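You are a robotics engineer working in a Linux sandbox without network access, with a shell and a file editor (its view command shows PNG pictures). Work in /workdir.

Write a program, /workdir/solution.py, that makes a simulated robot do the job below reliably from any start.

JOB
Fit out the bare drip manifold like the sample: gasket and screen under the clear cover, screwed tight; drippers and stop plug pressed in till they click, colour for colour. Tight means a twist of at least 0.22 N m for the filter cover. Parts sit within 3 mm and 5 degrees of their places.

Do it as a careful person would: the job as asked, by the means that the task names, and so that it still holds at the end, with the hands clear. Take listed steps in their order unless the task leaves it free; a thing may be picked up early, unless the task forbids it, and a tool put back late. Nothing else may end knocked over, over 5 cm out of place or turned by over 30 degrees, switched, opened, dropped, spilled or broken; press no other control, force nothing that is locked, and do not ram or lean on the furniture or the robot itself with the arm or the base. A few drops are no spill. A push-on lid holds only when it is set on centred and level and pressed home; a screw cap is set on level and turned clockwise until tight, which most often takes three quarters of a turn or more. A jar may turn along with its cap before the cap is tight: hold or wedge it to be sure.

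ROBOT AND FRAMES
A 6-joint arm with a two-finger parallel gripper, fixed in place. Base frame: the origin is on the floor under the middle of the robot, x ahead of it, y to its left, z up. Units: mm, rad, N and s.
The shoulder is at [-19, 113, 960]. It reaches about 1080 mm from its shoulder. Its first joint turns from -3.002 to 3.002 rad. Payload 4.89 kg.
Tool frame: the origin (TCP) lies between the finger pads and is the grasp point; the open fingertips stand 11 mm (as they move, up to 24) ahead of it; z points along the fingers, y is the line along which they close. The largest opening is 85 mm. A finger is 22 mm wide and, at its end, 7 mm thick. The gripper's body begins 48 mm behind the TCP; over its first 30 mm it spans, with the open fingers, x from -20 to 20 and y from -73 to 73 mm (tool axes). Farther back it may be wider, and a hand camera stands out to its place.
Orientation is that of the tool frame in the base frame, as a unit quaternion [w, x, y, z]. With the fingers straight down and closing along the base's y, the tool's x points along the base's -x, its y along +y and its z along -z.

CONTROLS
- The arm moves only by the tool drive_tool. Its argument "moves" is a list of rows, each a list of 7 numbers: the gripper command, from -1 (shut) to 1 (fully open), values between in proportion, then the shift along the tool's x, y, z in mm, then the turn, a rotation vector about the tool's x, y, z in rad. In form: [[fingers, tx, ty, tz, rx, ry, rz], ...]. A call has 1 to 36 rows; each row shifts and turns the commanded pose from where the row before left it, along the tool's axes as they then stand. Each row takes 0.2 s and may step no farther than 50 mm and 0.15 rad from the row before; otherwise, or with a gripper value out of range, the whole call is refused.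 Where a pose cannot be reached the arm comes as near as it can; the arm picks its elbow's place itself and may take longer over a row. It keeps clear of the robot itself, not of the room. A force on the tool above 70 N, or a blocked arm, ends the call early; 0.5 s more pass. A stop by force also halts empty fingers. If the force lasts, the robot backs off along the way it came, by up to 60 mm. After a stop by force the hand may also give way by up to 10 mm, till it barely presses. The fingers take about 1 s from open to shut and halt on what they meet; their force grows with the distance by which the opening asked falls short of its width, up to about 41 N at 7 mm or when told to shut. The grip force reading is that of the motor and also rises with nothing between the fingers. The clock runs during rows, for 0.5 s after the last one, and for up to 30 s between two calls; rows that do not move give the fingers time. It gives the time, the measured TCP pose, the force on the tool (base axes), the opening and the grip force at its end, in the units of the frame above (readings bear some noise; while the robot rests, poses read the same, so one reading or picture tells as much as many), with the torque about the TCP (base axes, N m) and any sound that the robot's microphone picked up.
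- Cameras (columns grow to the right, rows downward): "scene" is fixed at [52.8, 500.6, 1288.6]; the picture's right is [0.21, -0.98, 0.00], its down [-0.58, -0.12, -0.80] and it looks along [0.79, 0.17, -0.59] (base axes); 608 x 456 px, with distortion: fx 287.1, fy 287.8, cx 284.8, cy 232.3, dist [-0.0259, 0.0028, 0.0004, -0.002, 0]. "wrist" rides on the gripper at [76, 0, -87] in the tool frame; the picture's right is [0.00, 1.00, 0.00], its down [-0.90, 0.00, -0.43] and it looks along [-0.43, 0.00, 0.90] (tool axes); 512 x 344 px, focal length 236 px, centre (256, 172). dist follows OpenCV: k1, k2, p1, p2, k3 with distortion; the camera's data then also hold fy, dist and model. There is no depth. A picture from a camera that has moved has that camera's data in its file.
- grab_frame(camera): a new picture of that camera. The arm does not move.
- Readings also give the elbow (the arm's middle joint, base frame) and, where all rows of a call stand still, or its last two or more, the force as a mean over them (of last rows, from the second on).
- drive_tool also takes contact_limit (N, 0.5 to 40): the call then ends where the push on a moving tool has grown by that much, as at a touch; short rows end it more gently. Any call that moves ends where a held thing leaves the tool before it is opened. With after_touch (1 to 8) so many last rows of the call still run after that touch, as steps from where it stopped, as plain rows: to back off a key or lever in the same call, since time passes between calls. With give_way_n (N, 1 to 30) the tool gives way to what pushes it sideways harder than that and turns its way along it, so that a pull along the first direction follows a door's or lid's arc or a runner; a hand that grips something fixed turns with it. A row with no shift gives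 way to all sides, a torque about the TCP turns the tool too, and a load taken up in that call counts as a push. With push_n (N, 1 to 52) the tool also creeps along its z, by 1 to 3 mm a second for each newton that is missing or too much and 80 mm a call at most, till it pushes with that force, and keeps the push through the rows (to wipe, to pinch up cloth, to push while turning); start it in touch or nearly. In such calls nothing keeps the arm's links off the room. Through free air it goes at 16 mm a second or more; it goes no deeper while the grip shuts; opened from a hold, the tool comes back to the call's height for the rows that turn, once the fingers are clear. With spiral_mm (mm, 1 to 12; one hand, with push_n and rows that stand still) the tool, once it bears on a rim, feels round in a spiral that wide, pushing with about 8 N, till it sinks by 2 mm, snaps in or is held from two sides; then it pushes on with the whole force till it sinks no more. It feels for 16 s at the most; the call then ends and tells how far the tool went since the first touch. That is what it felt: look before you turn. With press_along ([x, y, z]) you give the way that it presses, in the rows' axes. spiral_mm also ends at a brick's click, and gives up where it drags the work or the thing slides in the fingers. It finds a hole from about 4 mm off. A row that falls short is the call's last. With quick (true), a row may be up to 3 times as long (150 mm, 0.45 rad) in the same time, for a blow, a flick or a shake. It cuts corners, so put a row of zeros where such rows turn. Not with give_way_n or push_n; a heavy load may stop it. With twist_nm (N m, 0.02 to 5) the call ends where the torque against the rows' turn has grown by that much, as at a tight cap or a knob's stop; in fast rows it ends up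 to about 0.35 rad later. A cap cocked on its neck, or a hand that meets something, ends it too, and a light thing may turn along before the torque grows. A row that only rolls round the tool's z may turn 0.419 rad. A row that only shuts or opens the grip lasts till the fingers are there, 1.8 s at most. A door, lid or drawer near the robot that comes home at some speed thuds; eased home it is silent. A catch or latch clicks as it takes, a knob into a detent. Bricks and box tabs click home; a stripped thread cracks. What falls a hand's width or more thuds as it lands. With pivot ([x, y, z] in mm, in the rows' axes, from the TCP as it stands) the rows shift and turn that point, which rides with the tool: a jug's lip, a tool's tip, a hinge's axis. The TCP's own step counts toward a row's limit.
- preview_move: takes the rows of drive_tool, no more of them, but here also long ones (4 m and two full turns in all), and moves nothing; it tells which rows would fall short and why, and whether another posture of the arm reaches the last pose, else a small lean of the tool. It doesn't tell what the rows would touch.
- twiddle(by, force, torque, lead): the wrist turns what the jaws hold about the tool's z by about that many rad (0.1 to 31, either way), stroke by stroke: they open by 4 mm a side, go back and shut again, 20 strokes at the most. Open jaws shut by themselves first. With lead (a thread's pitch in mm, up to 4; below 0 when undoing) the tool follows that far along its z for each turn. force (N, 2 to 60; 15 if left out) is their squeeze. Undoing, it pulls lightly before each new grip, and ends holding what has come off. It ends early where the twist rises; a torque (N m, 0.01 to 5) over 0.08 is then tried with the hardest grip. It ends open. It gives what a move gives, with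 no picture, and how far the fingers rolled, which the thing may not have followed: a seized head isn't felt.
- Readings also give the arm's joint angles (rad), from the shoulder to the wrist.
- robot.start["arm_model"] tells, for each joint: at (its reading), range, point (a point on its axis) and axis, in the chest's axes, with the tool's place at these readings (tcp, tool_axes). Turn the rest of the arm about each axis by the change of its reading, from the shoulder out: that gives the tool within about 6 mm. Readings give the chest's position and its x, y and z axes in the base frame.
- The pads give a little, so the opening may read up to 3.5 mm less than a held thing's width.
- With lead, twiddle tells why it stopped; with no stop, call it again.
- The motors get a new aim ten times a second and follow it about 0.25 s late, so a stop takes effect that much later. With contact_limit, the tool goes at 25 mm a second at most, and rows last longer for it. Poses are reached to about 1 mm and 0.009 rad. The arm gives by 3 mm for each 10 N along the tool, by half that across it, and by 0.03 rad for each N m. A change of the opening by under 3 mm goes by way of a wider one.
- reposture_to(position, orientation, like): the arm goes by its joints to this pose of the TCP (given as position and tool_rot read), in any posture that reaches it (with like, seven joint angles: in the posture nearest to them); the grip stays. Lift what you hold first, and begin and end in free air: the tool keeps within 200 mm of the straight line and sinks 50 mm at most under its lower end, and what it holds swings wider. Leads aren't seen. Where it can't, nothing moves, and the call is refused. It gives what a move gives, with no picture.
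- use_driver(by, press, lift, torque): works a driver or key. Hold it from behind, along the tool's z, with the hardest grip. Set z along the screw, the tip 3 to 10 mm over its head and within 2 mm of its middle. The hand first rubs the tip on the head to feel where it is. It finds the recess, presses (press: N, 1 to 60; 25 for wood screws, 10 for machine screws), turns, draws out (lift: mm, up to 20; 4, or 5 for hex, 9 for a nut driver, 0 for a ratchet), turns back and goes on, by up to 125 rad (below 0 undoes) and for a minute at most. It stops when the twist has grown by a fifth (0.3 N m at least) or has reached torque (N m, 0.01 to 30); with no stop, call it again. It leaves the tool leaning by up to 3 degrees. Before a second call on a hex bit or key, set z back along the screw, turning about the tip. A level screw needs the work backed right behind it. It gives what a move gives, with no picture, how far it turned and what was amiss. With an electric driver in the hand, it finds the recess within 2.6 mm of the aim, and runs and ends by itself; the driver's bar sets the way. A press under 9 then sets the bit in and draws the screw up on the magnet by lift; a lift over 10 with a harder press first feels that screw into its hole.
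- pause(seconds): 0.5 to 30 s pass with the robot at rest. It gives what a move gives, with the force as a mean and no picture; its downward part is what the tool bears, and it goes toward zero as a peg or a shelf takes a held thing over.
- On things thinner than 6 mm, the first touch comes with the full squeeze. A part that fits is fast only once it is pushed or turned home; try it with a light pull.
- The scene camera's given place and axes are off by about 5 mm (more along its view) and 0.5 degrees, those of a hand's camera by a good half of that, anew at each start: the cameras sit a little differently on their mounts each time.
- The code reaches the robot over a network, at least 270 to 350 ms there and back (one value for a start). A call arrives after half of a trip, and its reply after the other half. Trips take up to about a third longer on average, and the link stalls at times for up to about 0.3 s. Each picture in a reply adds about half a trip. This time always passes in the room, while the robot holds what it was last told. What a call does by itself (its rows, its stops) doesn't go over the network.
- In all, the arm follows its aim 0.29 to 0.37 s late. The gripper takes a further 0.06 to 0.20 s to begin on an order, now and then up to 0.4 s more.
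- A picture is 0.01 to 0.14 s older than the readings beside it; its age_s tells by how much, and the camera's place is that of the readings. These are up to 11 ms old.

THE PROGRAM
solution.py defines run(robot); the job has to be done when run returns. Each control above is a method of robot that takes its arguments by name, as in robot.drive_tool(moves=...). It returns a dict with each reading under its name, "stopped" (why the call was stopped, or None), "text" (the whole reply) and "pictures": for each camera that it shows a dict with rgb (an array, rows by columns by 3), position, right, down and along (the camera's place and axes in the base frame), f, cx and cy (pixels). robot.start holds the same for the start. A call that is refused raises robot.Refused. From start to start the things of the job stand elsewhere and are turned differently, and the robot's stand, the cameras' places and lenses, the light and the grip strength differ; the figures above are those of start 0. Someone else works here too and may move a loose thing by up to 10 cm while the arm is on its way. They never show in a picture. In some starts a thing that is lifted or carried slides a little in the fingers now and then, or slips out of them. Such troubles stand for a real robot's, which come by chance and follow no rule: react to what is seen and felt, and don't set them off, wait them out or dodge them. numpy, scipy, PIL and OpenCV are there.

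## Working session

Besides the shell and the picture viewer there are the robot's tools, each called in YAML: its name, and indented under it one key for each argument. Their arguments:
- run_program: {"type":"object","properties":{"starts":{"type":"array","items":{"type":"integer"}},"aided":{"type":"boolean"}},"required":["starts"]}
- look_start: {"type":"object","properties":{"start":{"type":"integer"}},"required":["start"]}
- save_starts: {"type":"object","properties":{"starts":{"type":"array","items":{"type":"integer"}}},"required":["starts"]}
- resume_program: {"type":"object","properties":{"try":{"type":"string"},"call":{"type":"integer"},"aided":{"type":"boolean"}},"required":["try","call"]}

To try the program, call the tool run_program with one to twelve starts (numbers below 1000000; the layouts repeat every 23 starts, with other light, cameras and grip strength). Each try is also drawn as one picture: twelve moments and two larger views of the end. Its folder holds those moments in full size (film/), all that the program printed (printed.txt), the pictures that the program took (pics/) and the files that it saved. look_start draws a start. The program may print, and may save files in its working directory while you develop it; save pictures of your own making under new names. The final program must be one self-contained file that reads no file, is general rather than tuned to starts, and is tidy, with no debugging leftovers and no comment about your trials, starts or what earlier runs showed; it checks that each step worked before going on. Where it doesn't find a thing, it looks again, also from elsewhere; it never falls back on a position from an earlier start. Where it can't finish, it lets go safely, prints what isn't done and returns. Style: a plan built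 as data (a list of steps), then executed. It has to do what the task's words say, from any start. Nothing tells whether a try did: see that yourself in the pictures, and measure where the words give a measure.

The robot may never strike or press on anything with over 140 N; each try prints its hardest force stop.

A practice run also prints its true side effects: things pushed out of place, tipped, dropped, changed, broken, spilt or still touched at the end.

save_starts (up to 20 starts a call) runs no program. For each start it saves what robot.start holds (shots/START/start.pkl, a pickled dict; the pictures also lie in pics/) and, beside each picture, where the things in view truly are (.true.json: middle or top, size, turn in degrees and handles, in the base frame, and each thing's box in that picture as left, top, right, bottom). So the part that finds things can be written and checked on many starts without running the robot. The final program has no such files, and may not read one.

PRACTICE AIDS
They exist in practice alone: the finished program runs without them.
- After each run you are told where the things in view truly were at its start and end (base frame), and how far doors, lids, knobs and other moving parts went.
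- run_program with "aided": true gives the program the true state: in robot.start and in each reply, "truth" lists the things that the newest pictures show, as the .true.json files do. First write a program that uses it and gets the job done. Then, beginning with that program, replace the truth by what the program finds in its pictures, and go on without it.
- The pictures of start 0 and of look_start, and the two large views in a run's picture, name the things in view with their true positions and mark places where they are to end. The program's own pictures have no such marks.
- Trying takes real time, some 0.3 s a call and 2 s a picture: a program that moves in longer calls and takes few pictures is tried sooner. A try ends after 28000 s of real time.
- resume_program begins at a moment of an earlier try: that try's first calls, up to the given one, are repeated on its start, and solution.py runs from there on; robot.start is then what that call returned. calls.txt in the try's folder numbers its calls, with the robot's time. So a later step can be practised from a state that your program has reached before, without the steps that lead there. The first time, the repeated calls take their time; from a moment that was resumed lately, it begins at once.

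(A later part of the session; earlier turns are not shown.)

```bash
cd /workdir && ls && cat build.sh && wc -l src/*.py && cat src/p0_base.py src/p1_cam.py src/p2_fit.py
```

```text
__pycache__
all.txt
build.sh
dev
pics
runs
shots
solution.py
src
src_old
start0
v
#!/bin/bash
cd /workdir; if [ "$1" = final ]; then cat src/p?_*.py > solution.py; else cat src/p?_*.py src/t_log.py > solution.py; fi; python -m py_compile solution.py && python -m pyflakes solution.py 2>/dev/null; wc -l solution.py
  114 src/p0_base.py
  112 src/p1_cam.py
  248 src/p2_fit.py
  313 src/p3_parts.py
  120 src/p4_arm.py
  545 src/p5_job.py
   19 src/t_collect.py
   62 src/t_log.py
   40 src/t_topple.py
 1573 total
"""Fits out a bare drip manifold like the sample beside it.

Units are mm, rad and N; places are in the robot's base frame.
"""
from dataclasses import dataclass
from functools import cache, partial

import cv2
import numpy as np
from scipy import ndimage
from scipy.optimize import least_squares
from scipy.spatial import cKDTree
from scipy.spatial.transform import Rotation

UP, UPRIGHT, NO_SHIFT, QUARTER = np.array([0.0, 0.0, 1.0]), np.eye(3), np.zeros((1, 3)), np.pi / 2

# The manifold: heights over the table, lengths from the filter's axis along the row of ports.
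USUAL_TABLE = 740.0
PORTS = 56.0 + 24.0 * np.arange(7)
PORT_RADIUS, DECK = 3.3, 33.8
BORE_RADIUS, NECK_RADIUS, NECK_TOP, HOUSING_RADIUS = 11.25, 18.0, 49.0, 27.7
BASE_SPAN, BASE_HALF_WIDTH, BASE_TOP = (-33.5, 213.3), 34.7, 11.0
BAR_END, BAR_HALF_WIDTH, INLET_END, INLET_TOP = 211.8, 13.0, 42.0, 30.0
THREAD_PITCH, TIGHTENING_TORQUE = 2.0, 0.3  # the torque is in N m; 0.22 counts as tight

# The hand's camera, in the tool frame.
CAMERA_AT = np.array([76.0, 0.0, -87.0])
CAMERA_AXES = np.array([[0.0, 1.0, 0.0], [-0.9023, 0.0, -0.4311], [-0.4311, 0.0, 0.9023]]).T
LINE_OF_SIGHT = np.array([-0.267, 0.0, 0.964])  # through the part of the picture that the fingers never hide

# The arm.
SHOULDER = np.array([60.0, 0.0, 960.0])
TOOL_LENGTH, WRIST_OFFSET, WRIST_LINK, LONGEST_STRETCH, ROLL_LIMIT = 242.0, 134.0, 100.0, 806.0, 3.0
WIDE_OPEN = 85.0
LOWEST_PITCH = np.radians(-30)  # keeps the camera off the table
HEADROOM = 112.0  # over the table: clear of all that stands round the work


class Setback(Exception):
    """A step has not worked; it may be tried afresh."""


# ---------------------------------------------------------------- geometry

def unit(v):
    return v / np.linalg.norm(v, axis=-1, keepdims=True)


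def dot(a, b):
    return (a * b).sum(-1)


def heading(yaw):
    return np.stack([np.cos(yaw), np.sin(yaw), np.zeros_like(yaw)], -1)


def bearing(v):
    return np.arctan2(v[..., 1], v[..., 0])


def wrap(angle):
    return (angle + np.pi) % (2 * np.pi) - np.pi


def turned(rotvec):
    return Rotation.from_rotvec(rotvec).as_matrix()


def flat_distance(a, b):
    return np.linalg.norm((np.asarray(a)[..., :2] - np.asarray(b)[..., :2]), axis=-1)


def at_height(point, z):
    return np.array([point[0], point[1], z])


def tool_axes(yaw, pitch):
    """Fingers down, the camera behind them as seen along yaw; pitch lifts the camera over the fingers."""
    c, s, cp, sp = np.cos(yaw), np.sin(yaw), np.cos(pitch), np.sin(pitch)
    return np.array([[-c * cp, -s, -c * sp], [-s * cp, c, -s * sp], [sp, 0.0, -cp]])


def tipped(yaw, tilt):
    """The axes of a part that is tipped by tilt, its foot toward yaw."""
    return turned(-tilt * heading(yaw + QUARTER))


def yaw_and_pitch(axes):
    return np.arctan2(-axes[0, 1], axes[1, 1]), np.arctan2(axes[2, 0], -axes[2, 2])


def circle(centre, radius, count=32):
    """Points round a level circle, and its tangents there."""
    angles = np.arange(count) * 2 * np.pi / count
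    outward = np.c_[np.cos(angles), np.sin(angles), np.zeros(count)]
    return centre + radius * outward, np.cross(UP, outward)


@dataclass
class Frame:
    """Where a manifold stands: the foot of its filter's axis, and the way to its ports."""
    origin: np.ndarray
    yaw: float

    @property
    def pose(self):
        return self.origin, np.array([heading(self.yaw), heading(self.yaw + QUARTER), UP]).T

    def at(self, along, left=0.0, up=0.0):
        return self.origin + np.stack(np.broadcast_arrays(along, left, up), -1) @ self.pose[1].T

    def local(self, points):
        return (points - self.origin) @ self.pose[1]


# ---------------------------------------------------------------- pictures

class View:
    """A picture and its camera. mount is the shift and the turn that correct the camera's given place."""

    def __init__(self, picture, mount=None, opening=None):
        self.rgb = np.asarray(picture["rgb"], np.float32)
        self.size = np.array(self.rgb.shape[1::-1])
        left, _, right = np.linalg.svd(np.array([picture[k] for k in ("right", "down", "along")]).T)
        self.given_axes, self.given_place = left @ right, np.array(picture["position"], float)
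        self.focal = np.array([picture["f"], picture.get("fy", picture["f"])])
        self.centre = np.array([picture["cx"], picture["cy"]]) - 0.5
        self.distortion = picture.get("dist")
        self.hidden = np.zeros(self.rgb.shape[:2], bool) if opening is None else self.finger_mask(opening)
        self.correct(np.zeros(6) if mount is None else mount)
        self.grain = cache(lambda: edge_grain(self.rgb))

    def correct(self, mount):
        self.place = self.given_place + self.given_axes @ mount[:3]
        self.axes = self.given_axes @ turned(mount[3:])

    def finger_mask(self, opening):
        mask = np.zeros(self.rgb.shape[:2], np.uint8)
        gap, top = 0.95 * opening - 8, np.interp(opening, [16, 51, 85], [176, 180, 192])
        for side in (-1, 1):
            outline = [(gap, top), (gap + 42, top), (gap + 95, 245), (gap + 190, 285), (260, 300), (260, 400),
                       (0, 400), (0, 318), (gap + 22, 318), (gap + 22, 275), (gap, 250)]
            cv2.fillPoly(mask, [np.int32([(self.centre[0] + side * u, v) for u, v in outline])], 1)
        return mask.astype(bool)

    def hide(self, points):
        """Leaves out the part of the picture that a solid with these corners fills."""
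        mask = np.zeros(self.rgb.shape[:2], np.uint8)
        cv2.fillConvexPoly(mask, cv2.convexHull(np.int32(np.clip(self.project(points), -2000, 2000))), 1)
        self.hidden |= ndimage.binary_dilation(mask, iterations=4)

    def project(self, points):
        local = (points - self.place) @ self.axes
        xy = local[..., :2] / np.maximum(local[..., 2:], 1e-3)
        if self.distortion is not None:
            r2 = np.minimum((xy ** 2).sum(-1, keepdims=True), 4.0)
            xy = xy * (1 + self.distortion[0] * r2 + self.distortion[1] * r2 ** 2)
        return xy * self.focal + self.centre

    def on_plane(self, pixels, z):
        xy = (pixels - self.centre) / self.focal
        rays = np.concatenate([xy, np.ones_like(xy[..., :1])], -1) @ self.axes.T
        return self.place + rays * (z - self.place[2]) / rays[..., 2:]

    def shows(self, pixels, margin=2):
        inside = ((pixels >= margin) & (pixels < self.size - 1 - margin)).all(-1)
        index = np.where(inside[..., None], pixels, 0).astype(int)
        return inside & ~self.hidden[index[..., 1], index[..., 0]]

    def sample(self, pixels, image=None):
        image = self.rgb if image is None else image
        grid = np.clip(pixels, -10, 5000).astype(np.float32).reshape(-1, 2)
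        count = len(grid)
        grid = np.resize(grid, (count // 256 + 1, 256, 2))
        values = cv2.remap(image, grid, None, cv2.INTER_LINEAR, borderMode=cv2.BORDER_REPLICATE)
        return values.reshape(-1, *image.shape[2:])[:count].reshape(*pixels.shape[:-1], *image.shape[2:])

    def colours(self, points):
        """The colours that the picture has at these places, and whether it shows them."""
        pixels = self.project(points)
        return self.sample(pixels), self.shows(pixels)


def edge_grain(rgb):
    """The direction of the edge at each pixel as the cosine and sine of twice its normal's angle; 0 where plain."""
    smooth = cv2.GaussianBlur(np.sqrt(rgb + 8), (0, 0), 0.7)
    gx, gy = (cv2.Sobel(smooth, -1, *order, scale=1 / 8) for order in ((1, 0), (0, 1)))
    energy = (gx * gx + gy * gy).sum(-1) + 0.3 ** 2
    return np.stack([(gx * gx - gy * gy).sum(-1) / energy, 2 * (gx * gy).sum(-1) / energy], -1)


def level_grid(centre, half, step, z):
    """A square of points at height z."""
    ticks = np.arange(-half, half + step / 2, step)
    x, y = np.meshgrid(centre[0] + ticks, centre[1] + ticks)
    return np.stack([x, y, np.full_like(x, z)], -1)


def hue_saturation_value(rgb):
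    hsv = cv2.cvtColor(np.asarray(rgb, np.float32).reshape(-1, 1, 3), cv2.COLOR_RGB2HSV)
    return np.moveaxis(hsv.reshape(np.shape(rgb)), -1, 0)


def is_wood(rgb):
    hue, saturation, value = hue_saturation_value(rgb)
    return (hue > 14) & (hue < 46) & (saturation > 0.42) & (value > 70)


def peaks(score, spacing, count):
    """Indices of the highest local maxima, the best first."""
    found = np.argwhere((score == ndimage.maximum_filter(score, spacing)) & (score > 0))
    return [tuple(i) for i in found[np.argsort(-score[tuple(found.T)])[:count]]]


def likely_spots(view, hand):
    """Dark patches on wood within reach, as the fixed camera shows them; those near the hand come first."""
    grid = level_grid((0, 0), 1200, 8, USUAL_TABLE + 15)
    rgb, shown = view.colours(grid)
    wood = is_wood(rgb) & shown
    dark = shown & ~wood & (rgb.max(-1) < 0.55 * np.median(rgb[wood].max(-1) if wood.any() else 200))
    share = lambda mask, mm: ndimage.gaussian_filter(mask.astype(float), mm / 8)
    score = np.minimum(share(dark, 60), 0.4) * share(wood, 130) / (share(shown, 130) + 0.1)
    score *= np.abs(flat_distance(grid, SHOULDER) - 750) < 200
    score *= np.exp(-wrap(np.arctan2(grid[..., 1], grid[..., 0]) - bearing(hand)) ** 2 / 2)
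    return [grid[i] for i in peaks(score, 31, 3)]


# ---------------------------------------------------------------- outlines and their fit to pictures

def segment(a, b, count):
    """Points along a line, and its tangents there."""
    a, b = np.array(a, float), np.array(b, float)
    return a + (np.arange(count)[:, None] + 0.5) / count * (b - a), np.tile(unit(b - a), (count, 1))


def joined(curves):
    return tuple(np.vstack(arrays) for arrays in zip(*curves))


def behind(points, eye, drums):
    """Which points are hidden from eye by drums (radius, bottom, top) that stand round the frame's z."""
    rays, hidden = eye - points, np.zeros(len(points), bool)
    nearest = -(points[:, :2] * rays[:, :2]).sum(1) / ((rays[:, :2] ** 2).sum(1) + 1e-9)
    for radius, bottom, top in drums:
        ends = (np.array([[bottom + 0.3], [top - 0.3]]) - points[:, 2]) / (rays[:, 2] + 1e-9)
        first, last = np.sort(np.clip(ends, 0, 1), axis=0)
        passing = points + np.clip(nearest, first, last)[:, None] * rays
        hidden |= (last > first) & (np.hypot(passing[:, 0], passing[:, 1]) < radius - 0.3)
    return hidden


def edges_near(view, points, tangents, reach):
    """The picture's edges within reach pixels of an outline: their pixels, normals and whether there is one."""
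    pixels = view.project(points)
    along = view.project(points + 0.1 * tangents) - pixels
    along /= np.linalg.norm(along, axis=1, keepdims=True) + 1e-9
    normals = along[:, ::-1] * [1, -1]
    steps = np.arange(-reach - 1.5, reach + 1.6, 0.25)
    profile = np.mean([view.sample(pixels[:, None] + steps[:, None] * normals[:, None] + k * along[:, None])
                       for k in (-0.7, 0, 0.7)], axis=0)
    slope = np.linalg.norm(ndimage.gaussian_filter1d(profile, 2, axis=1, order=1), axis=2) * 4
    clear = slope > 2.0 + 0.025 * profile.mean(2)
    crest = clear & (slope >= np.roll(slope, 1, 1)) & (slope > np.roll(slope, -1, 1)) & (np.abs(steps) <= reach)
    best = (crest * np.sqrt(slope) * np.exp(-(steps / reach) ** 2)).argmax(1)
    before, top, after = (slope[np.arange(len(best)), best + k] for k in (-1, 0, 1))
    offset = steps[best] + 0.125 * (after - before) / np.maximum(2 * top - before - after, 1e-6)
    return pixels + offset[:, None] * normals, normals, crest.any(1) & view.shows(pixels)


def seen_outline(view, outline, origin, axes):
    """What the view can show of a thing's outline, in the thing's own frame."""
    points, tangents = outline((view.place - origin) @ axes)
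    shown = view.shows(view.project(origin + points @ axes.T))
    return points[shown], tangents[shown]


def fit_outline(views, outline, pose, start, stiffness, reaches=(3.5, 2.0, 1.5)):
    """Varies x till the outline at pose(x) lies on the pictures' edges; also gives the share of it that does.

    stiffness holds each number of x to its start, in pixels for each of its units.
    """
    x = start = np.array(start, float)
    stiffness = np.asarray(stiffness, float)
    for reach in reaches:
        (origin, axes), matches, total = pose(x), [], 0
        for view in views:
            points, tangents = seen_outline(view, outline, origin, axes)
            if len(points):
                pixels, normals, found = edges_near(view, origin + points @ axes.T, tangents @ axes.T, reach)
                matches.append((view, points[found], pixels[found], normals[found]))
                total += len(points)
        if not matches:
            return x, 0.0

        def misses(y):
            origin, axes = pose(y)
            return np.concatenate([((view.project(origin + points @ axes.T) - pixels) * normals).sum(1)
                                   for view, points, pixels, normals in matches])

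        x = least_squares(lambda y: np.r_[misses(y), (y - start) * stiffness], x, loss="cauchy",
                          f_scale=0.25 * reach, x_scale="jac", max_nfev=12).x
    return x, (np.abs(misses(x)) < 0.8).sum() / max(total, 20)


def edge_agreement(views, outline, origin, axes, shifts):
    """For each shift, how well the pictures' edges run along the outline; 1 at best."""
    score, count = np.zeros(len(shifts)), 0
    for view in views:
        points, tangents = seen_outline(view, outline, origin, axes)
        points, tangents = origin + points @ axes.T, tangents @ axes.T
        along = view.project(points + 0.1 * tangents) - view.project(points)
        angle = 2 * np.arctan2(along[:, 1], along[:, 0]) + np.pi
        pixels = view.project(points + shifts[:, None])
        grain = view.sample(pixels, view.grain())
        score += ((grain[..., 0] * np.cos(angle) + grain[..., 1] * np.sin(angle)) * view.shows(pixels)).sum(1)
        count += len(points)
    return score / max(count, 20)


def best_shift(views, outline, origin, axes, span):
    """The level shift, up to span each way, that lays the outline on the most edges."""
    shifts = level_grid((0, 0), span, 1.0, 0.0).reshape(-1, 3)
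    return shifts[np.argmax(edge_agreement(views, outline, origin, axes, shifts) - 1e-4 * np.linalg.norm(shifts, axis=1))]


def ring_score(views, grid, radii):
    """For each point of a level grid, how well edges run round it at these radii in all views; 1 at best."""
    step = grid[0, 1, 0] - grid[0, 0, 0]
    total, count = 0.0, 0.0
    for view in views:
        rgb, shown = view.colours(grid)
        shown = ndimage.binary_erosion(shown, iterations=2)
        total, count = total + edge_grain(rgb) * shown[..., None], count + shown
    total /= np.maximum(count, min(len(views), 2))[..., None]
    ring = level_grid((0, 0), step * np.ceil(max(radii) / step + 2), step, 0.0)
    weight = sum(np.exp(-((np.hypot(ring[..., 0], ring[..., 1]) - radius) / step) ** 2) for radius in radii)
    angle = 2 * np.arctan2(ring[..., 1], ring[..., 0])
    return sum(cv2.filter2D(total[..., k], -1, weight * wave(angle) / weight.sum())
               for k, wave in enumerate((np.cos, np.sin)))


# ---------------------------------------------------------------- the manifolds in pictures

def manifold_outline(eye, fitted=()):
    """The edges of a manifold that show from eye, in its frame; fitted lists the shapes on it and their feet."""
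    (near, far), wide, bar = BASE_SPAN, BASE_HALF_WIDTH, BAR_HALF_WIDTH
    curves = [circle([along, 0, DECK], PORT_RADIUS, 14) for along in PORTS]
    curves += [circle([0, 0, z], r) for r, z in ((BORE_RADIUS, NECK_TOP), (NECK_RADIUS, NECK_TOP), (HOUSING_RADIUS, DECK))]
    curves += [segment([35, v, DECK], [BAR_END, v, DECK], 22) for v in (-bar, bar)]
    curves += [segment([BAR_END, -bar, DECK], [BAR_END, bar, DECK], 8)]
    for v in (-wide, wide):
        z = BASE_TOP * ((eye[1] - v) * v < 0)
        curves.append(segment([near, v, z], [far, v, z], 30))
    for u in (near, far):
        z = BASE_TOP * ((eye[0] - u) * u < 0)
        curves.append(segment([u, -wide, z], [u, wide, z], 12))
    for shape, foot in fitted:
        points, tangents = shape.outline(eye - foot)
        curves.append((points + foot, tangents))
    points, tangents = joined(curves)
    hidden = behind(points, eye, [(HOUSING_RADIUS, 0, DECK), (NECK_RADIUS, 0, NECK_TOP)])
    for shape, foot in fitted:
        hidden |= behind(points - foot, eye - foot, shape.drums + shape.blurred)
    for z in (14.0, 23.0, DECK - 1):
        u, v, _ = (points + (eye - points) * (z - points[:, 2:]) / (eye[2] - points[:, 2:])).T
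        hidden |= (np.abs(v) < bar + 1) & (u > 0) & (u < far + 1) & (points[:, 2] < z)
    return points[~hidden], tangents[~hidden]


def fit_manifold(views, frame, fitted=(), span=0.0, pivot=90.0, yaw_stiffness=3.0):
    """The manifold's place near the given one, and the share of its outline that the pictures bear out."""
    def placed(x):
        return Frame(at_height(x[:2], frame.origin[2]) - pivot * heading(x[2]), x[2])

    outline = partial(manifold_outline, fitted=fitted)
    start = frame.at(pivot) + (best_shift(views, outline, *frame.pose, span) if span else 0)
    x, share = fit_outline(views, outline, lambda x: placed(x).pose, [*start[:2], frame.yaw], [0.05, 0.05, yaw_stiffness])
    return placed(x), share


def dark_bars(view, table):
    """The middles of long dark things that lie on wood."""
    grid = level_grid(view.on_plane(view.centre, table), 700, 5, table + 15)
    rgb, shown = view.colours(grid)
    wood = is_wood(rgb) & shown
    if wood.mean() < 0.005:
        return []
    dark = shown & ~is_wood(rgb) & (rgb.max(-1) < 0.65 * np.median(rgb[wood].max(-1)))
    patch = level_grid((0, 0), 170, 5, 0.0)
    score = 0.0
    for yaw in np.radians(np.arange(0, 180, 12)):
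        u, v, _ = np.abs(np.moveaxis(Frame(np.zeros(3), yaw).local(patch), -1, 0))
        inside, around = (u < 120) & (v < 30), (u < 155) & (v < 62) & ((u > 132) | (v > 42))
        share = lambda mask, area: (cv2.filter2D(np.float32(mask), -1, area / area.sum()) /
                                    np.maximum(cv2.filter2D(np.float32(shown), -1, area / area.sum()), 0.7))
        score = np.maximum(score, share(dark, inside) ** 2 * np.minimum(share(wood, around), 0.6))
    return [grid[i] for i in peaks(score - 0.12, 41, 2)]


def holes(view, around, z):
    """The middles of port-sized dark spots at height z."""
    grid = level_grid(around, 230, 0.8, z)
    rgb, shown = view.colours(grid)
    light = cv2.GaussianBlur(np.log(rgb.mean(-1) + 12), (0, 0), 1.6)
    rim = np.round(circle(np.zeros(3), 7.5, 12)[0][:, :2]).astype(int)
    depth = np.min([np.roll(light, step, (0, 1)) for step in rim], axis=0) - light
    return np.reshape([grid[i] for i in peaks((depth - 0.15) * shown, 11, 60)], (-1, 3))


def rows_of_seven(points, slack):
    """Yields the indices of seven points that are lined up like ports, in both directions."""
    if len(points) < len(PORTS):
        return
    tree, length = cKDTree(points[:, :2]), PORTS[-1] - PORTS[0]
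    for first, last in np.argwhere(np.abs(flat_distance(points[:, None], points) - length) < slack * length):
        off, index = tree.query(np.linspace(points[first, :2], points[last, :2], len(PORTS)))
        if off.max() < 2.5:
            yield index


def frame_of_row(points, table):
    yaw = bearing(points[-1] - points[0])
    return Frame(at_height(points.mean(0) - PORTS.mean() * heading(yaw), table), yaw)


def right_way_round(views, frame):
    """How much darker it is round the filter than beyond the last port."""
    def dark_share(along):
        dark = []
        for view in views:
            rgb, shown = view.colours(frame.at(*np.meshgrid(along, np.linspace(-28, 28, 9)), BASE_TOP))
            dark += list((~is_wood(rgb) & (rgb.max(-1) < 150))[shown])
        return np.mean(dark) if len(dark) > 10 else 0.5

    return dark_share(np.linspace(-28, 30, 9)) - dark_share(np.linspace(228, 285, 9))


def find_bare_manifold(view, around, table):
    """The manifold with seven empty ports; their spacing in the picture tells its height."""
    points, fits = holes(view, around, table + DECK), []
    for index in rows_of_seven(points, 0.12):
        row = points[index]
        row = view.place + (row - view.place) * (PORTS[-1] - PORTS[0]) / flat_distance(row[0], row[-1])
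        fits.append(fit_manifold([view], frame_of_row(row, row[0, 2] - DECK)))
    frame, share = max(fits, key=lambda fit: fit[1] + right_way_round([view], fit[0]), default=(None, 0.0))
    return frame if share > 0.5 else None


def calibrate(views, frame):
    """The camera's true mount and the manifold's true place, from several views of it."""
    found = [(view, find_bare_manifold(view, frame.at(100), frame.origin[2])) for view in views]
    found = [(view, own) for view, own in found if own and flat_distance(own.origin, frame.origin) < 22]
    if len(found) < 4:
        raise Setback("too few views show the bare manifold")
    marks = ([0, 0, 0, PORTS[0], PORTS[-1], 200, 200], [-30, 0, 30, 0, 0, -30, 30], [11, 49, 11, 34, 34, 11, 11])
    seen = [(view, view.project(own.at(*marks))) for view, own in found]
    stiffness = [0.05] * 3 + [25] * 3 + [0.001] * 4

    def placed(x):
        for view, _ in seen:
            view.correct(x[:6])
        return Frame(x[6:9], x[9])

    def misses(x):
        points = placed(x).at(*marks)
        return np.concatenate([(view.project(points) - pixels).ravel() for view, pixels in seen])

    start = np.r_[np.zeros(6), frame.origin, frame.yaw]
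    x = least_squares(lambda x: np.r_[misses(x), (x - start) * stiffness], start, loss="soft_l1", x_scale="jac").x
    x, share = fit_outline([view for view, _ in seen], manifold_outline, lambda x: placed(x).pose, x, stiffness)
    if share < 0.5:
        raise Setback("the views of the manifold do not agree")
    return x[:6], Frame(x[6:9], x[9])
```

```bash
cd /workdir && cat src/p3_parts.py
```

```text
# ---------------------------------------------------------------- the parts

@dataclass(frozen=True)
class Shape:
    """A round part. Heights count from its foot; drums are (radius, bottom, top), rims (radius, height)."""
    drums: tuple
    rims: tuple = ()
    blurred: tuple = ()  # drums that hide what is behind them but have no sharp outline
    clear: tuple = ()  # drums that can be seen through
    coloured: int = 1  # so many of the first drums have the part's colour
    tilts: tuple = (0.0,)  # at which it can come to rest

    solids = property(lambda self: self.drums + self.blurred + self.clear)
    radius = property(lambda self: self.drums[0][0])
    height = property(lambda self: max(top for _, _, top in self.solids))
    face = property(lambda self: self.drums[0][2])  # the height of the face that shows its colour
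    middle = property(lambda self: np.mean(self.drums[0][1:]))  # and the height of that drum's middle

    def outline(self, eye):
        """The edges that show from eye, in the part's frame."""
        curves, off_axis = [], max(np.hypot(*eye[:2]), 1e-6)
        for radius, bottom, top in self.drums:
            for z, open_to_view in ((bottom, eye[2] < bottom), (top, eye[2] > top)):
                points, tangents = circle([0, 0, z], radius, int(16 + radius))
                facing = open_to_view | (points[:, :2] @ eye[:2] > radius ** 2)
                curves.append((points[facing], tangents[facing]))
            if off_axis > radius + 0.2 * abs(eye[2]):
                for side in (-1, 1):
                    foot = radius * heading(bearing(eye) + side * np.arccos(radius / off_axis))
                    curves.append(segment(foot + bottom * UP, foot + top * UP, int(1 + (top - bottom) / 4)))
        curves += [circle([0, 0, z], radius, int(16 + radius)) for radius, z in self.rims if (eye[2] > z) == (z > 0)]
        points, tangents = joined(curves)
        hidden = behind(points, eye, self.drums + self.blurred)
        return points[~hidden], tangents[~hidden]

    def skin(self, eye, drums):
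        """Points on these of its drums that face eye, in the part's frame."""
        points = [np.zeros((0, 3))]
        for radius, bottom, top in drums:
            for z in np.linspace(bottom + 1.5, top - 1.5, 3):
                side = circle(z * UP, radius, 16)[0]
                points.append(side[dot(side * [1, 1, 0], unit(eye - side)) > 0.5 * radius])
            points += [circle(z * UP, radius - 1.5, 12)[0] for z, out in ((bottom, -1), (top, 1))
                       if out * unit(eye - z * UP)[2] > 0.4]
        points = np.vstack(points)
        return points[~behind(points, eye, self.drums)]

    def surface(self, foot):
        return np.vstack([circle(foot + z * UP, radius, 16)[0] for radius, *ends in self.solids for z in ends])


@dataclass(frozen=True)
class Kind:
    """What the eye and the hand have to know of a part. Its foot's heights count from the table."""
    shape: Shape
    face_edges: tuple  # radii
    face_middle: float  # the radius at which its colour is read
    stands: tuple  # heights of its foot when it is loose
    entry: float  # the height of its foot when it meets the manifold
    landing: float  # the height of its foot when the hand can let go
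    seat: float  # the height of its foot when it is home
    fingertips: float  # how far over its foot the fingers end
    waist: float  # how far from its foot it is gripped when it has toppled
    width: float  # the opening that reads when it is held
    opening: float  # the opening that goes round it

    def foot_in_hand(self, pitch):
        """Where its foot is in the tool frame when it is held upright with the tool at this pitch."""
        lowest_corner = np.array([-11.0 * np.sign(pitch), 0.0, fingertip(self.width)])
        aside = np.sign(pitch) * (11 * np.cos(pitch) - min(10 * abs(np.tan(pitch)), 3.0))
        return lowest_corner + np.array([-aside, 0.0, -self.fingertips]) @ tool_axes(0.0, pitch)

    def toppled_foot_in_hand(self, pitch, tilt, foot_height):
        """The same for a part that has toppled by tilt, with its foot that high over the table."""
        overlap = min(foot_height + self.waist * np.cos(tilt) - 1.5, 12.0)
        waist = (fingertip(self.width) - (overlap - 11 * abs(np.sin(pitch))) / np.cos(pitch)) * UP
        return waist - self.waist * tool_axes(0.0, pitch + tilt)[2]


GASKET = Kind(Shape(((25.5, 0, 4),), rims=((18.75, 4),)), (18.75, 25.5), 22.0,
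              stands=(12, 0), entry=NECK_TOP, landing=37.0, seat=34.0, fingertips=-2.0, waist=2.0, width=50.9, opening=66.0)
SCREEN = Kind(Shape(((10.5, 0, 58),), rims=((7.85, 58), (7.85, 0))), (7.85, 10.5), 9.2,
              stands=(0,), entry=NECK_TOP, landing=34.0, seat=34.0, fingertips=38.0, waist=36.0, width=20.0, opening=38.0)
COVER = Kind(Shape(((24.3, 0, 14),), rims=((18.5, 14),), clear=((22.0, 14, 60),)), (18.5, 24.3), 21.5,
             stands=(0,), entry=NECK_TOP, landing=43.0, seat=38.0, fingertips=33.0, waist=36.0, width=43.6, opening=64.0)
PRESS_IN = Kind(Shape(((7.7, 10, 24),), blurred=((3.0, 24, 36), (3.0, 0, 10))), (7.7,), 5.3,
                stands=(0, 4), entry=DECK, landing=24.0, seat=24.0, fingertips=12.5, waist=17.0, width=15.5, opening=28.0)

WHOLE_SCREEN = Shape(((10.5, 50, 58), (10.5, 0, 8), (10.2, 8, 50)), SCREEN.shape.rims, coloured=2, tilts=(0.0, QUARTER))
WHOLE_COVER = Shape(((24.3, 0, 14), (22.0, 14, 60)), ((18.5, 0),), tilts=(0.0, QUARTER, np.pi))
WHOLE_DRIPPER = Shape(((7.7, 10, 24), (2.9, 0, 10), (2.4, 24, 36)), coloured=2, tilts=(0.0, QUARTER))
WHOLE_PLUG = Shape(WHOLE_DRIPPER.drums[:2], coloured=2, tilts=(0.0, QUARTER, np.pi))


def shade(rgb):
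    """A colour as a point: its hue and saturation in the unit disc, and a little of its brightness."""
    hue, saturation, value = hue_saturation_value(rgb)
    return np.stack([saturation * np.cos(np.radians(hue)), saturation * np.sin(np.radians(hue)), value / 600], -1)


ORANGE, LIGHT_BLUE, DARK_GREY = shade([225, 115, 65]), shade([95, 150, 162]), shade([98, 100, 106])


@dataclass(eq=False)
class Part:
    name: str
    kind: Kind
    along: float  # where it belongs on the manifold
    shade: np.ndarray
    whole: Shape  # as it shows when it has toppled
    foot: np.ndarray = None  # where it stands, while it is loose and that is known
    yaw: float = 0.0
    tilt: float = 0.0  # a quarter turn when it lies, half a turn when it stands on its head
    last_seen: np.ndarray = None
    fitted: bool = False

    axes = property(lambda self: tipped(self.yaw, self.tilt))
    seat = property(lambda self: np.array([self.along, 0.0, self.kind.seat]))
    points = property(lambda self: self.foot + self.whole.surface(np.zeros(3)) @ self.axes.T)

    tilts = property(lambda self: self.whole.tilts)

    def rests(self, table):
        """The ways in which it can stand or lie loose: yaw, tilt and the height of its foot."""
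        toppled = [(yaw, tilt, table + self.rest_height(tilt)) for tilt in self.tilts[1:]
                   for yaw in np.radians(np.arange(0, 360, 15 if tilt == QUARTER else 360))]
        return [(0.0, 0.0, table + stand) for stand in self.kind.stands] + toppled

    def rest_height(self, tilt):
        """How high its foot is over the table when it rests on it at this tilt."""
        return -(self.whole.surface(np.zeros(3)) @ tipped(0.0, tilt)[2]).min()


def ring_colour(views, centre, radius):
    """The colour that the views mostly show round a level circle."""
    points, colours = circle(centre, radius, 16)[0], []
    for view in views:
        rgb, shown = view.colours(points)
        if shown.mean() > 0.6:
            colours.append(np.median(rgb[shown], axis=0))
    return np.median(colours, axis=0) if colours else np.zeros(3)


def shade_at(views, kind, foot):
    return shade(ring_colour(views, foot + kind.shape.face * UP, kind.face_middle))


def ring_candidates(views, around, half, z, radii, count):
    grid = level_grid(around, half, 1.2, z)
    return np.reshape([grid[i] for i in peaks(ring_score(views, grid, radii) - 0.2, 9, count)], (-1, 3))


def fit_upright(views, kind, foot, rise_stiffness=0.05):
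    """The foot of an upright part near the given place, and the share of its outline that the pictures bear out."""
    return fit_outline(views, kind.shape.outline, lambda x: (x, UPRIGHT), foot, [0.05, 0.05, rise_stiffness])


def colour_agreement(view, part, foot, axes, shifts):
    """For each shift, how much of the part's face, and of a short part's side, shows the part's colour; 1 at best."""
    shape, eye = part.kind.shape, (view.place - foot) @ axes
    radius, bottom, top = shape.drums[0]
    points = [circle(top * UP, max(radius - 1.2, part.kind.face_middle), 16)[0]] if eye[2] > top else []
    for z in (bottom + 1, top - 1) if top - bottom < 20 else (top - 1,):
        side = circle(z * UP, radius, 32)[0]
        points.append(side[side[:, :2] @ unit(eye[:2]) > 0.55 * radius])
    rgb, shown = view.colours(foot + np.vstack(points) @ axes.T + shifts[:, None])
    return (np.exp(-((shade(rgb) - part.shade) ** 2).sum(-1) / 0.3 ** 2) * shown).mean(1)


def fit_near(view, part, foot, shifts):
    """The foot of an upright part that lies off the given place by about one of the shifts, and the share borne out."""
    outline = part.kind.shape.outline
    score = edge_agreement([view], outline, foot, UPRIGHT, shifts) - 0.005 * np.linalg.norm(shifts, axis=1)
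    score += (part.kind is not COVER) * colour_agreement(view, part, foot, UPRIGHT, shifts)
    return fit_outline([view], outline, lambda x: (x, UPRIGHT), foot + shifts[score.argmax()], [0.3, 0.3, 20], (2.0, 1.5))


def roundness(views, kind, foot):
    """How well edges run round the face of an upright part at this place; 1 at best."""
    score = ring_score(views, level_grid(foot, 36, 1.2, foot[2] + kind.shape.face), kind.face_edges)
    return score[29:32, 29:32].max()


def standing_parts(views, kind, around, half, table):
    """Yields the foot of all that stands like a loose part of this kind, and how sure that is."""
    levels = [np.mean(kind.stands)] if np.ptp(kind.stands) < 5 else kind.stands
    faces = [ring_candidates(views, around, half, table + level + kind.shape.face, kind.face_edges,
                             36 if kind is PRESS_IN else 6) for level in levels]
    for face in np.vstack(faces):
        foot, share = fit_upright(views, kind, face - kind.shape.face * UP)
        stand = min(kind.stands, key=lambda height: abs(table + height - foot[2]))
        if share > 0.45 and abs(table + stand - foot[2]) < 3.5:
            foot, share = fit_upright(views, kind, at_height(foot, table + stand), rise_stiffness=20)
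            sureness = (share + roundness(views, kind, foot)) / 2
            if sureness > 0.55:
                yield foot, sureness


# ---------------------------------------------------------------- parts that may have toppled

def likeness(rgb, part):
    return np.exp(-((shade(rgb) - part.shade) ** 2).sum(-1) / 0.3 ** 2)


def colour_patches(views, part, grid):
    """The places on a level grid at which all views tend to show the part's colour, and not the table's."""
    scores = []
    for tilt in part.tilts:
        height = part.rest_height(tilt) + np.cos(tilt) * part.whole.middle + 4
        total, count = -1.0, 0.45
        for rgb, shown in (view.colours(grid + height * UP) for view in views):
            off = shade(rgb) - shade(cv2.medianBlur(np.uint8(rgb), 41))
            total += np.log(likeness(rgb, part) * np.minimum(np.linalg.norm(off, axis=-1) / 0.15, 1) + 0.1) * shown
            count += shown
        scores.append(ndimage.gaussian_filter(np.exp(total / count), part.whole.radius / 5))
    return [grid[i] for i in peaks(np.max(scores, axis=0) - 0.17, 13, 40)]


def colouring(views, part, foot, axes, shifts):
    """For each shift, how well the views show the part's colour where it has it at this pose, and there alone."""
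    shape, sums = part.whole, np.zeros((2, 2, len(shifts)))
    for view in views:
        for total, drums in zip(sums, (shape.drums[:shape.coloured], shape.drums[shape.coloured:])):
            points = shape.skin((view.place - foot) @ axes, drums)
            if len(points):
                rgb, shown = view.colours(foot + points @ axes.T + shifts[:, None])
                total += (likeness(rgb, part) * shown).sum(1), shown.sum(1)
    own, other = sums[:, 0] / (sums[:, 1] + 5)
    return own - 0.5 * other


@dataclass
class Sighting:
    foot: np.ndarray
    yaw: float
    tilt: float
    score: float  # about 1 at best


def resting_pose(views, part, near, rests):
    """The pose that the views bear out best, with the part near a place on one of the rests (yaw, tilt, foot's height)."""
    shape = part.whole
    shifts = level_grid((0, 0), 10, 1.0, 0.0).reshape(-1, 3) * max(shape.radius / 12, 1)

    def pose(x, tilt, z):
        axes = tipped(x[2], tilt)
        return at_height(x[:2] - shape.middle * axes[:2, 2], z), axes

    def scores(foot, axes, shifts):
        return edge_agreement(views, shape.outline, foot, axes, shifts) + 0.5 * colouring(views, part, foot, axes, shifts)

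    guesses, sightings = [], []
    for yaw, tilt, z in rests:
        score = scores(*pose(np.r_[near[:2], yaw], tilt, z), shifts)
        guesses.append((score.max(), np.r_[(near + shifts[score.argmax()])[:2], yaw], tilt, z))
    for _, x, tilt, z in sorted(guesses, key=lambda guess: -guess[0])[:6]:
        x, _ = fit_outline(views, shape.outline, partial(pose, tilt=tilt, z=z), x, [0.1, 0.1, 2], (2.5, 1.5))
        foot, axes = pose(x, tilt, z)
        sightings.append(Sighting(foot, x[2], tilt, scores(foot, axes, NO_SHIFT)[0]))
    return max(sightings, key=lambda sighting: sighting.score)


# ---------------------------------------------------------------- room for the hand

def clutter_heights(views, grid):
    """Where the table is, and how high things may stand on it: as high as no view shows its wood through them."""
    def counts(z):
        looks = [view.colours(grid + z * UP) for view in views]
        return sum(is_wood(rgb) & shown for rgb, shown in looks), sum(shown for _, shown in looks)

    wood, shown = counts(0)
    sure = ndimage.binary_opening((wood >= 2) & (wood > 0.6 * shown), iterations=2)
    table, heights = np.zeros(wood.shape, np.uint8), np.zeros(wood.shape)
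    if sure.any():
        cv2.fillConvexPoly(table, cv2.convexHull(np.int32(np.argwhere(sure)[:, ::-1])), 1)
    table = (table > 0) & (shown > 0)
    covered = ndimage.binary_opening(table & (wood == 0), iterations=4)
    covered = ndimage.distance_transform_edt(~covered) < 9
    for z in range(10, 100, 10):
        wood, shown = counts(z)
        heights[ndimage.binary_opening(covered & (shown > 0) & (wood == 0), iterations=2)] = z + 5
    return table, heights


def assembly_heights(grid, frame, shapes):
    """The heights of a manifold and of the shapes that stand at the given feet in its frame."""
    local = frame.local(grid)
    u, v = local[..., 0], local[..., 1]
    layers = [BASE_TOP * ((u > BASE_SPAN[0]) & (u < BASE_SPAN[1]) & (np.abs(v) < BASE_HALF_WIDTH)),
              DECK * ((u > 0) & (u < BAR_END) & (np.abs(v) < BAR_HALF_WIDTH)),
              DECK * (np.hypot(u, v) < HOUSING_RADIUS), NECK_TOP * (np.hypot(u, v) < NECK_RADIUS),
              INLET_TOP * ((np.abs(u) < 6) & (v > 0) & (v < INLET_END))]
    for shape, foot in shapes:
        spread = flat_distance(local, foot)
        layers += [(foot[2] + top) * (spread < radius) for radius, _, top in shape.solids]
    return np.max(layers, axis=0)


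class Relief:
    """Heights on a level grid, and how near points come to them."""

    def __init__(self, grid, heights):
        self.corner, self.step = grid[0, 0], grid[0, 1, 0] - grid[0, 0, 0]
        distance = lambda mask: np.minimum(cv2.distanceTransform(np.uint8(mask), cv2.DIST_L2, 5), 100)
        self.gaps = self.step * np.stack([distance(heights <= z) - distance(heights > z) for z in range(0, 112, 2)])

    def crowding(self, points):
        """Next to 0 where the points stay clear, 1 where one touches, more the deeper it goes."""
        x, y, z = np.moveaxis((points - self.corner) / [self.step, self.step, 2], -1, 0)
        gap = ndimage.map_coordinates(self.gaps, [np.floor(z), y, x], order=1, mode="nearest").min(-1) - 1
        return np.exp(-np.maximum(gap, 0) / 4) - np.minimum(gap, 0) / 3
```

```bash
cd /workdir && cat src/p4_arm.py
```

```text
# ---------------------------------------------------------------- the arm

def posture(place, axes):
    """How far the arm is stretched at this pose, the angle of its last joint and the height of its forearm's end."""
    x, y, z = np.moveaxis(axes, -1, 0)
    wrist = place - TOOL_LENGTH * z
    swing = bearing(wrist - SHOULDER) - np.arcsin(np.minimum(WRIST_OFFSET / flat_distance(wrist, SHOULDER), 1.0))
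    side = heading(swing + QUARTER)
    ahead = unit(np.cross(z, side))
    forearm = wrist - WRIST_OFFSET * side - WRIST_LINK * ahead
    return np.linalg.norm(forearm - SHOULDER, axis=-1), np.arctan2(dot(y, ahead), -dot(x, ahead)), forearm[..., 2]


def reachable(place, axes):
    stretch, roll, _ = posture(place, axes)
    return 220 < stretch < LONGEST_STRETCH and abs(roll) < ROLL_LIMIT - 0.04


def strain(places, axes, table):
    """Next to 0 where the arm takes these poses and rises from them with ease, 1 or more where it may not."""
    lift = table + HEADROOM + 24 - places[..., 2:]
    stretch, roll, forearm = np.abs(posture(np.stack([places, places + lift * UP]), axes))
    return (np.maximum(stretch - LONGEST_STRETCH + 15, 0) ** 2 / 900 + 0.02 * roll + 100 * (roll > ROLL_LIMIT - 0.1)
            + np.maximum(table + HEADROOM + 45 - forearm, 0) / 20).max(0)


def fingertip(opening):
    """How far the fingertips stand ahead of the tool's origin."""
    return np.interp(opening, [16, 30, 51, 66, 85], [24.0, 23.4, 21.0, 17.7, 11.0])


def hand_points(opening):
    """Points on the outside of the hand, in the tool frame."""
    tip, half = fingertip(opening), opening / 2
    sections = [(tip, 11, half, half + 7.5), (tip - 10, 11, half, half + 7.5), (tip - 20, 11, half, half + 14),
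                (tip - 37, 16, half, half + 33), (tip - 58, 20, half, max(half + 33, 62)),
                (-48, 20, 0, 62), (-78, 38, 0, 62)]
    points = [(x, side * y, z) for z, wide, inner, outer in sections for side in (-1, 1)
              for x in np.linspace(-wide, wide, 7) for y in np.linspace(inner, outer, 2 + int((outer - inner) / 8))]
    camera = [circle(CAMERA_AT + z * UP, np.sqrt(32 ** 2 - z ** 2), count=16)[0] for z in (0, 16, 27, 31)]
    wrist = [circle(z * UP, 45 if z > -170 else 65, count=12)[0] for z in range(-100, -290, -22)]
    return np.vstack([points, *camera, *wrist])


class Arm:
    def __init__(self, robot):
        self.robot, self.state = robot, robot.start
        self.opening = WIDE_OPEN
        self.sounds = []

    place = property(lambda self: np.array(self.state["position"], float))
    axes = property(lambda self: Rotation.from_quat(np.roll(self.state["tool_rot"], -1)).as_matrix())
    width = property(lambda self: self.state["gripper_width"])
    force = property(lambda self: np.array(self.state.get("mean force", self.state["force"]), float))

    def call(self, control, **arguments):
        """Works a control; gives the reason why it stopped early, if it did."""
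        try:
            self.state = getattr(self.robot, control)(**arguments)
        except self.robot.Refused as refusal:
            raise Setback(f"{control} was refused: {refusal}") from refusal
        if self.state.get("heard"):
            self.sounds.append(str(self.state["heard"]))
        return self.state["stopped"]

    def row(self, shift=(0, 0, 0), turn=(0, 0, 0)):
        return [float(v) for v in (2 * self.opening / WIDE_OPEN - 1, *shift, *turn)]

    def follow(self, poses, pace=45.0, **options):
        """Drives through the poses in straight lines."""
        rows, place, axes = [], self.place, self.axes
        for goal, goal_axes in poses:
            turn = Rotation.from_matrix(axes.T @ goal_axes).as_rotvec()
            count = int(max(np.linalg.norm(goal - place) / pace, np.linalg.norm(turn) / 0.145)) + 1
            rows += [self.row((axes @ turned(turn * i / count)).T @ (goal - place) / count, turn / count)
                     for i in range(count)]
            place, axes = goal, goal_axes
        for i in range(0, len(rows), 36):
            stopped = self.call("drive_tool", moves=rows[i:i + 36], **options)
            if stopped:
                return stopped
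        return None

    def move(self, place, axes=None, **options):
        return self.follow([(place, self.axes if axes is None else axes)], **options)

    def settle(self, place, axes, tolerance=0.6):
        """Corrects the pose till it is as near as asked, as near as it gets, or the hand touches something."""
        for attempt in range(6):
            near = flat_distance(self.place, place) < tolerance + 0.1 * attempt and abs(self.place[2] - place[2]) < 1.5
            if near or self.move(place, axes, pace=4.0, contact_limit=6):
                break

    def grip(self, opening):
        self.opening = min(opening, WIDE_OPEN)
        self.call("drive_tool", moves=[self.row()])

    def route(self, goal, axes, floor):
        """Poses from here to the goal with the tool's origin over floor(axes), within reach and the roll's range."""
        start = at_height(self.place, max(self.place[2], floor(self.axes)))
        goal = at_height(goal, max(goal[2], floor(axes)))
        (yaw, pitch), (goal_yaw, goal_pitch) = yaw_and_pitch(self.axes), yaw_and_pitch(axes)
        swing = wrap(bearing(goal - SHOULDER) - bearing(start - SHOULDER))
        turn = swing + posture(start, self.axes)[1] - posture(goal, axes)[1]
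        turn += wrap(goal_yaw - yaw - turn)
        radii = [flat_distance(p, SHOULDER) for p in (start, goal)]
        for pull_in in (0, 40, 80, 120, 170, 230):
            count = 1 + int(max((np.linalg.norm(goal - start) + 3 * pull_in) / 40,
                                np.hypot(turn, goal_pitch - pitch) / 0.14))
            poses = []
            for t in np.arange(1, count + 1) / count:
                radius = np.interp(t, [0, 1], radii) - pull_in * np.sin(np.pi * t) ** 0.7
                place = SHOULDER + radius * heading(bearing(start - SHOULDER) + t * swing)
                tool = tool_axes(yaw + t * turn, pitch + t * (goal_pitch - pitch))
                poses.append((at_height(place, max(start[2] + t * (goal[2] - start[2]), floor(tool))), tool))
            if max(posture(*pose)[0] for pose in poses) < LONGEST_STRETCH + 4:
                break
        return ([(start, self.axes)] if start[2] > self.place[2] + 2 else []) + poses
```

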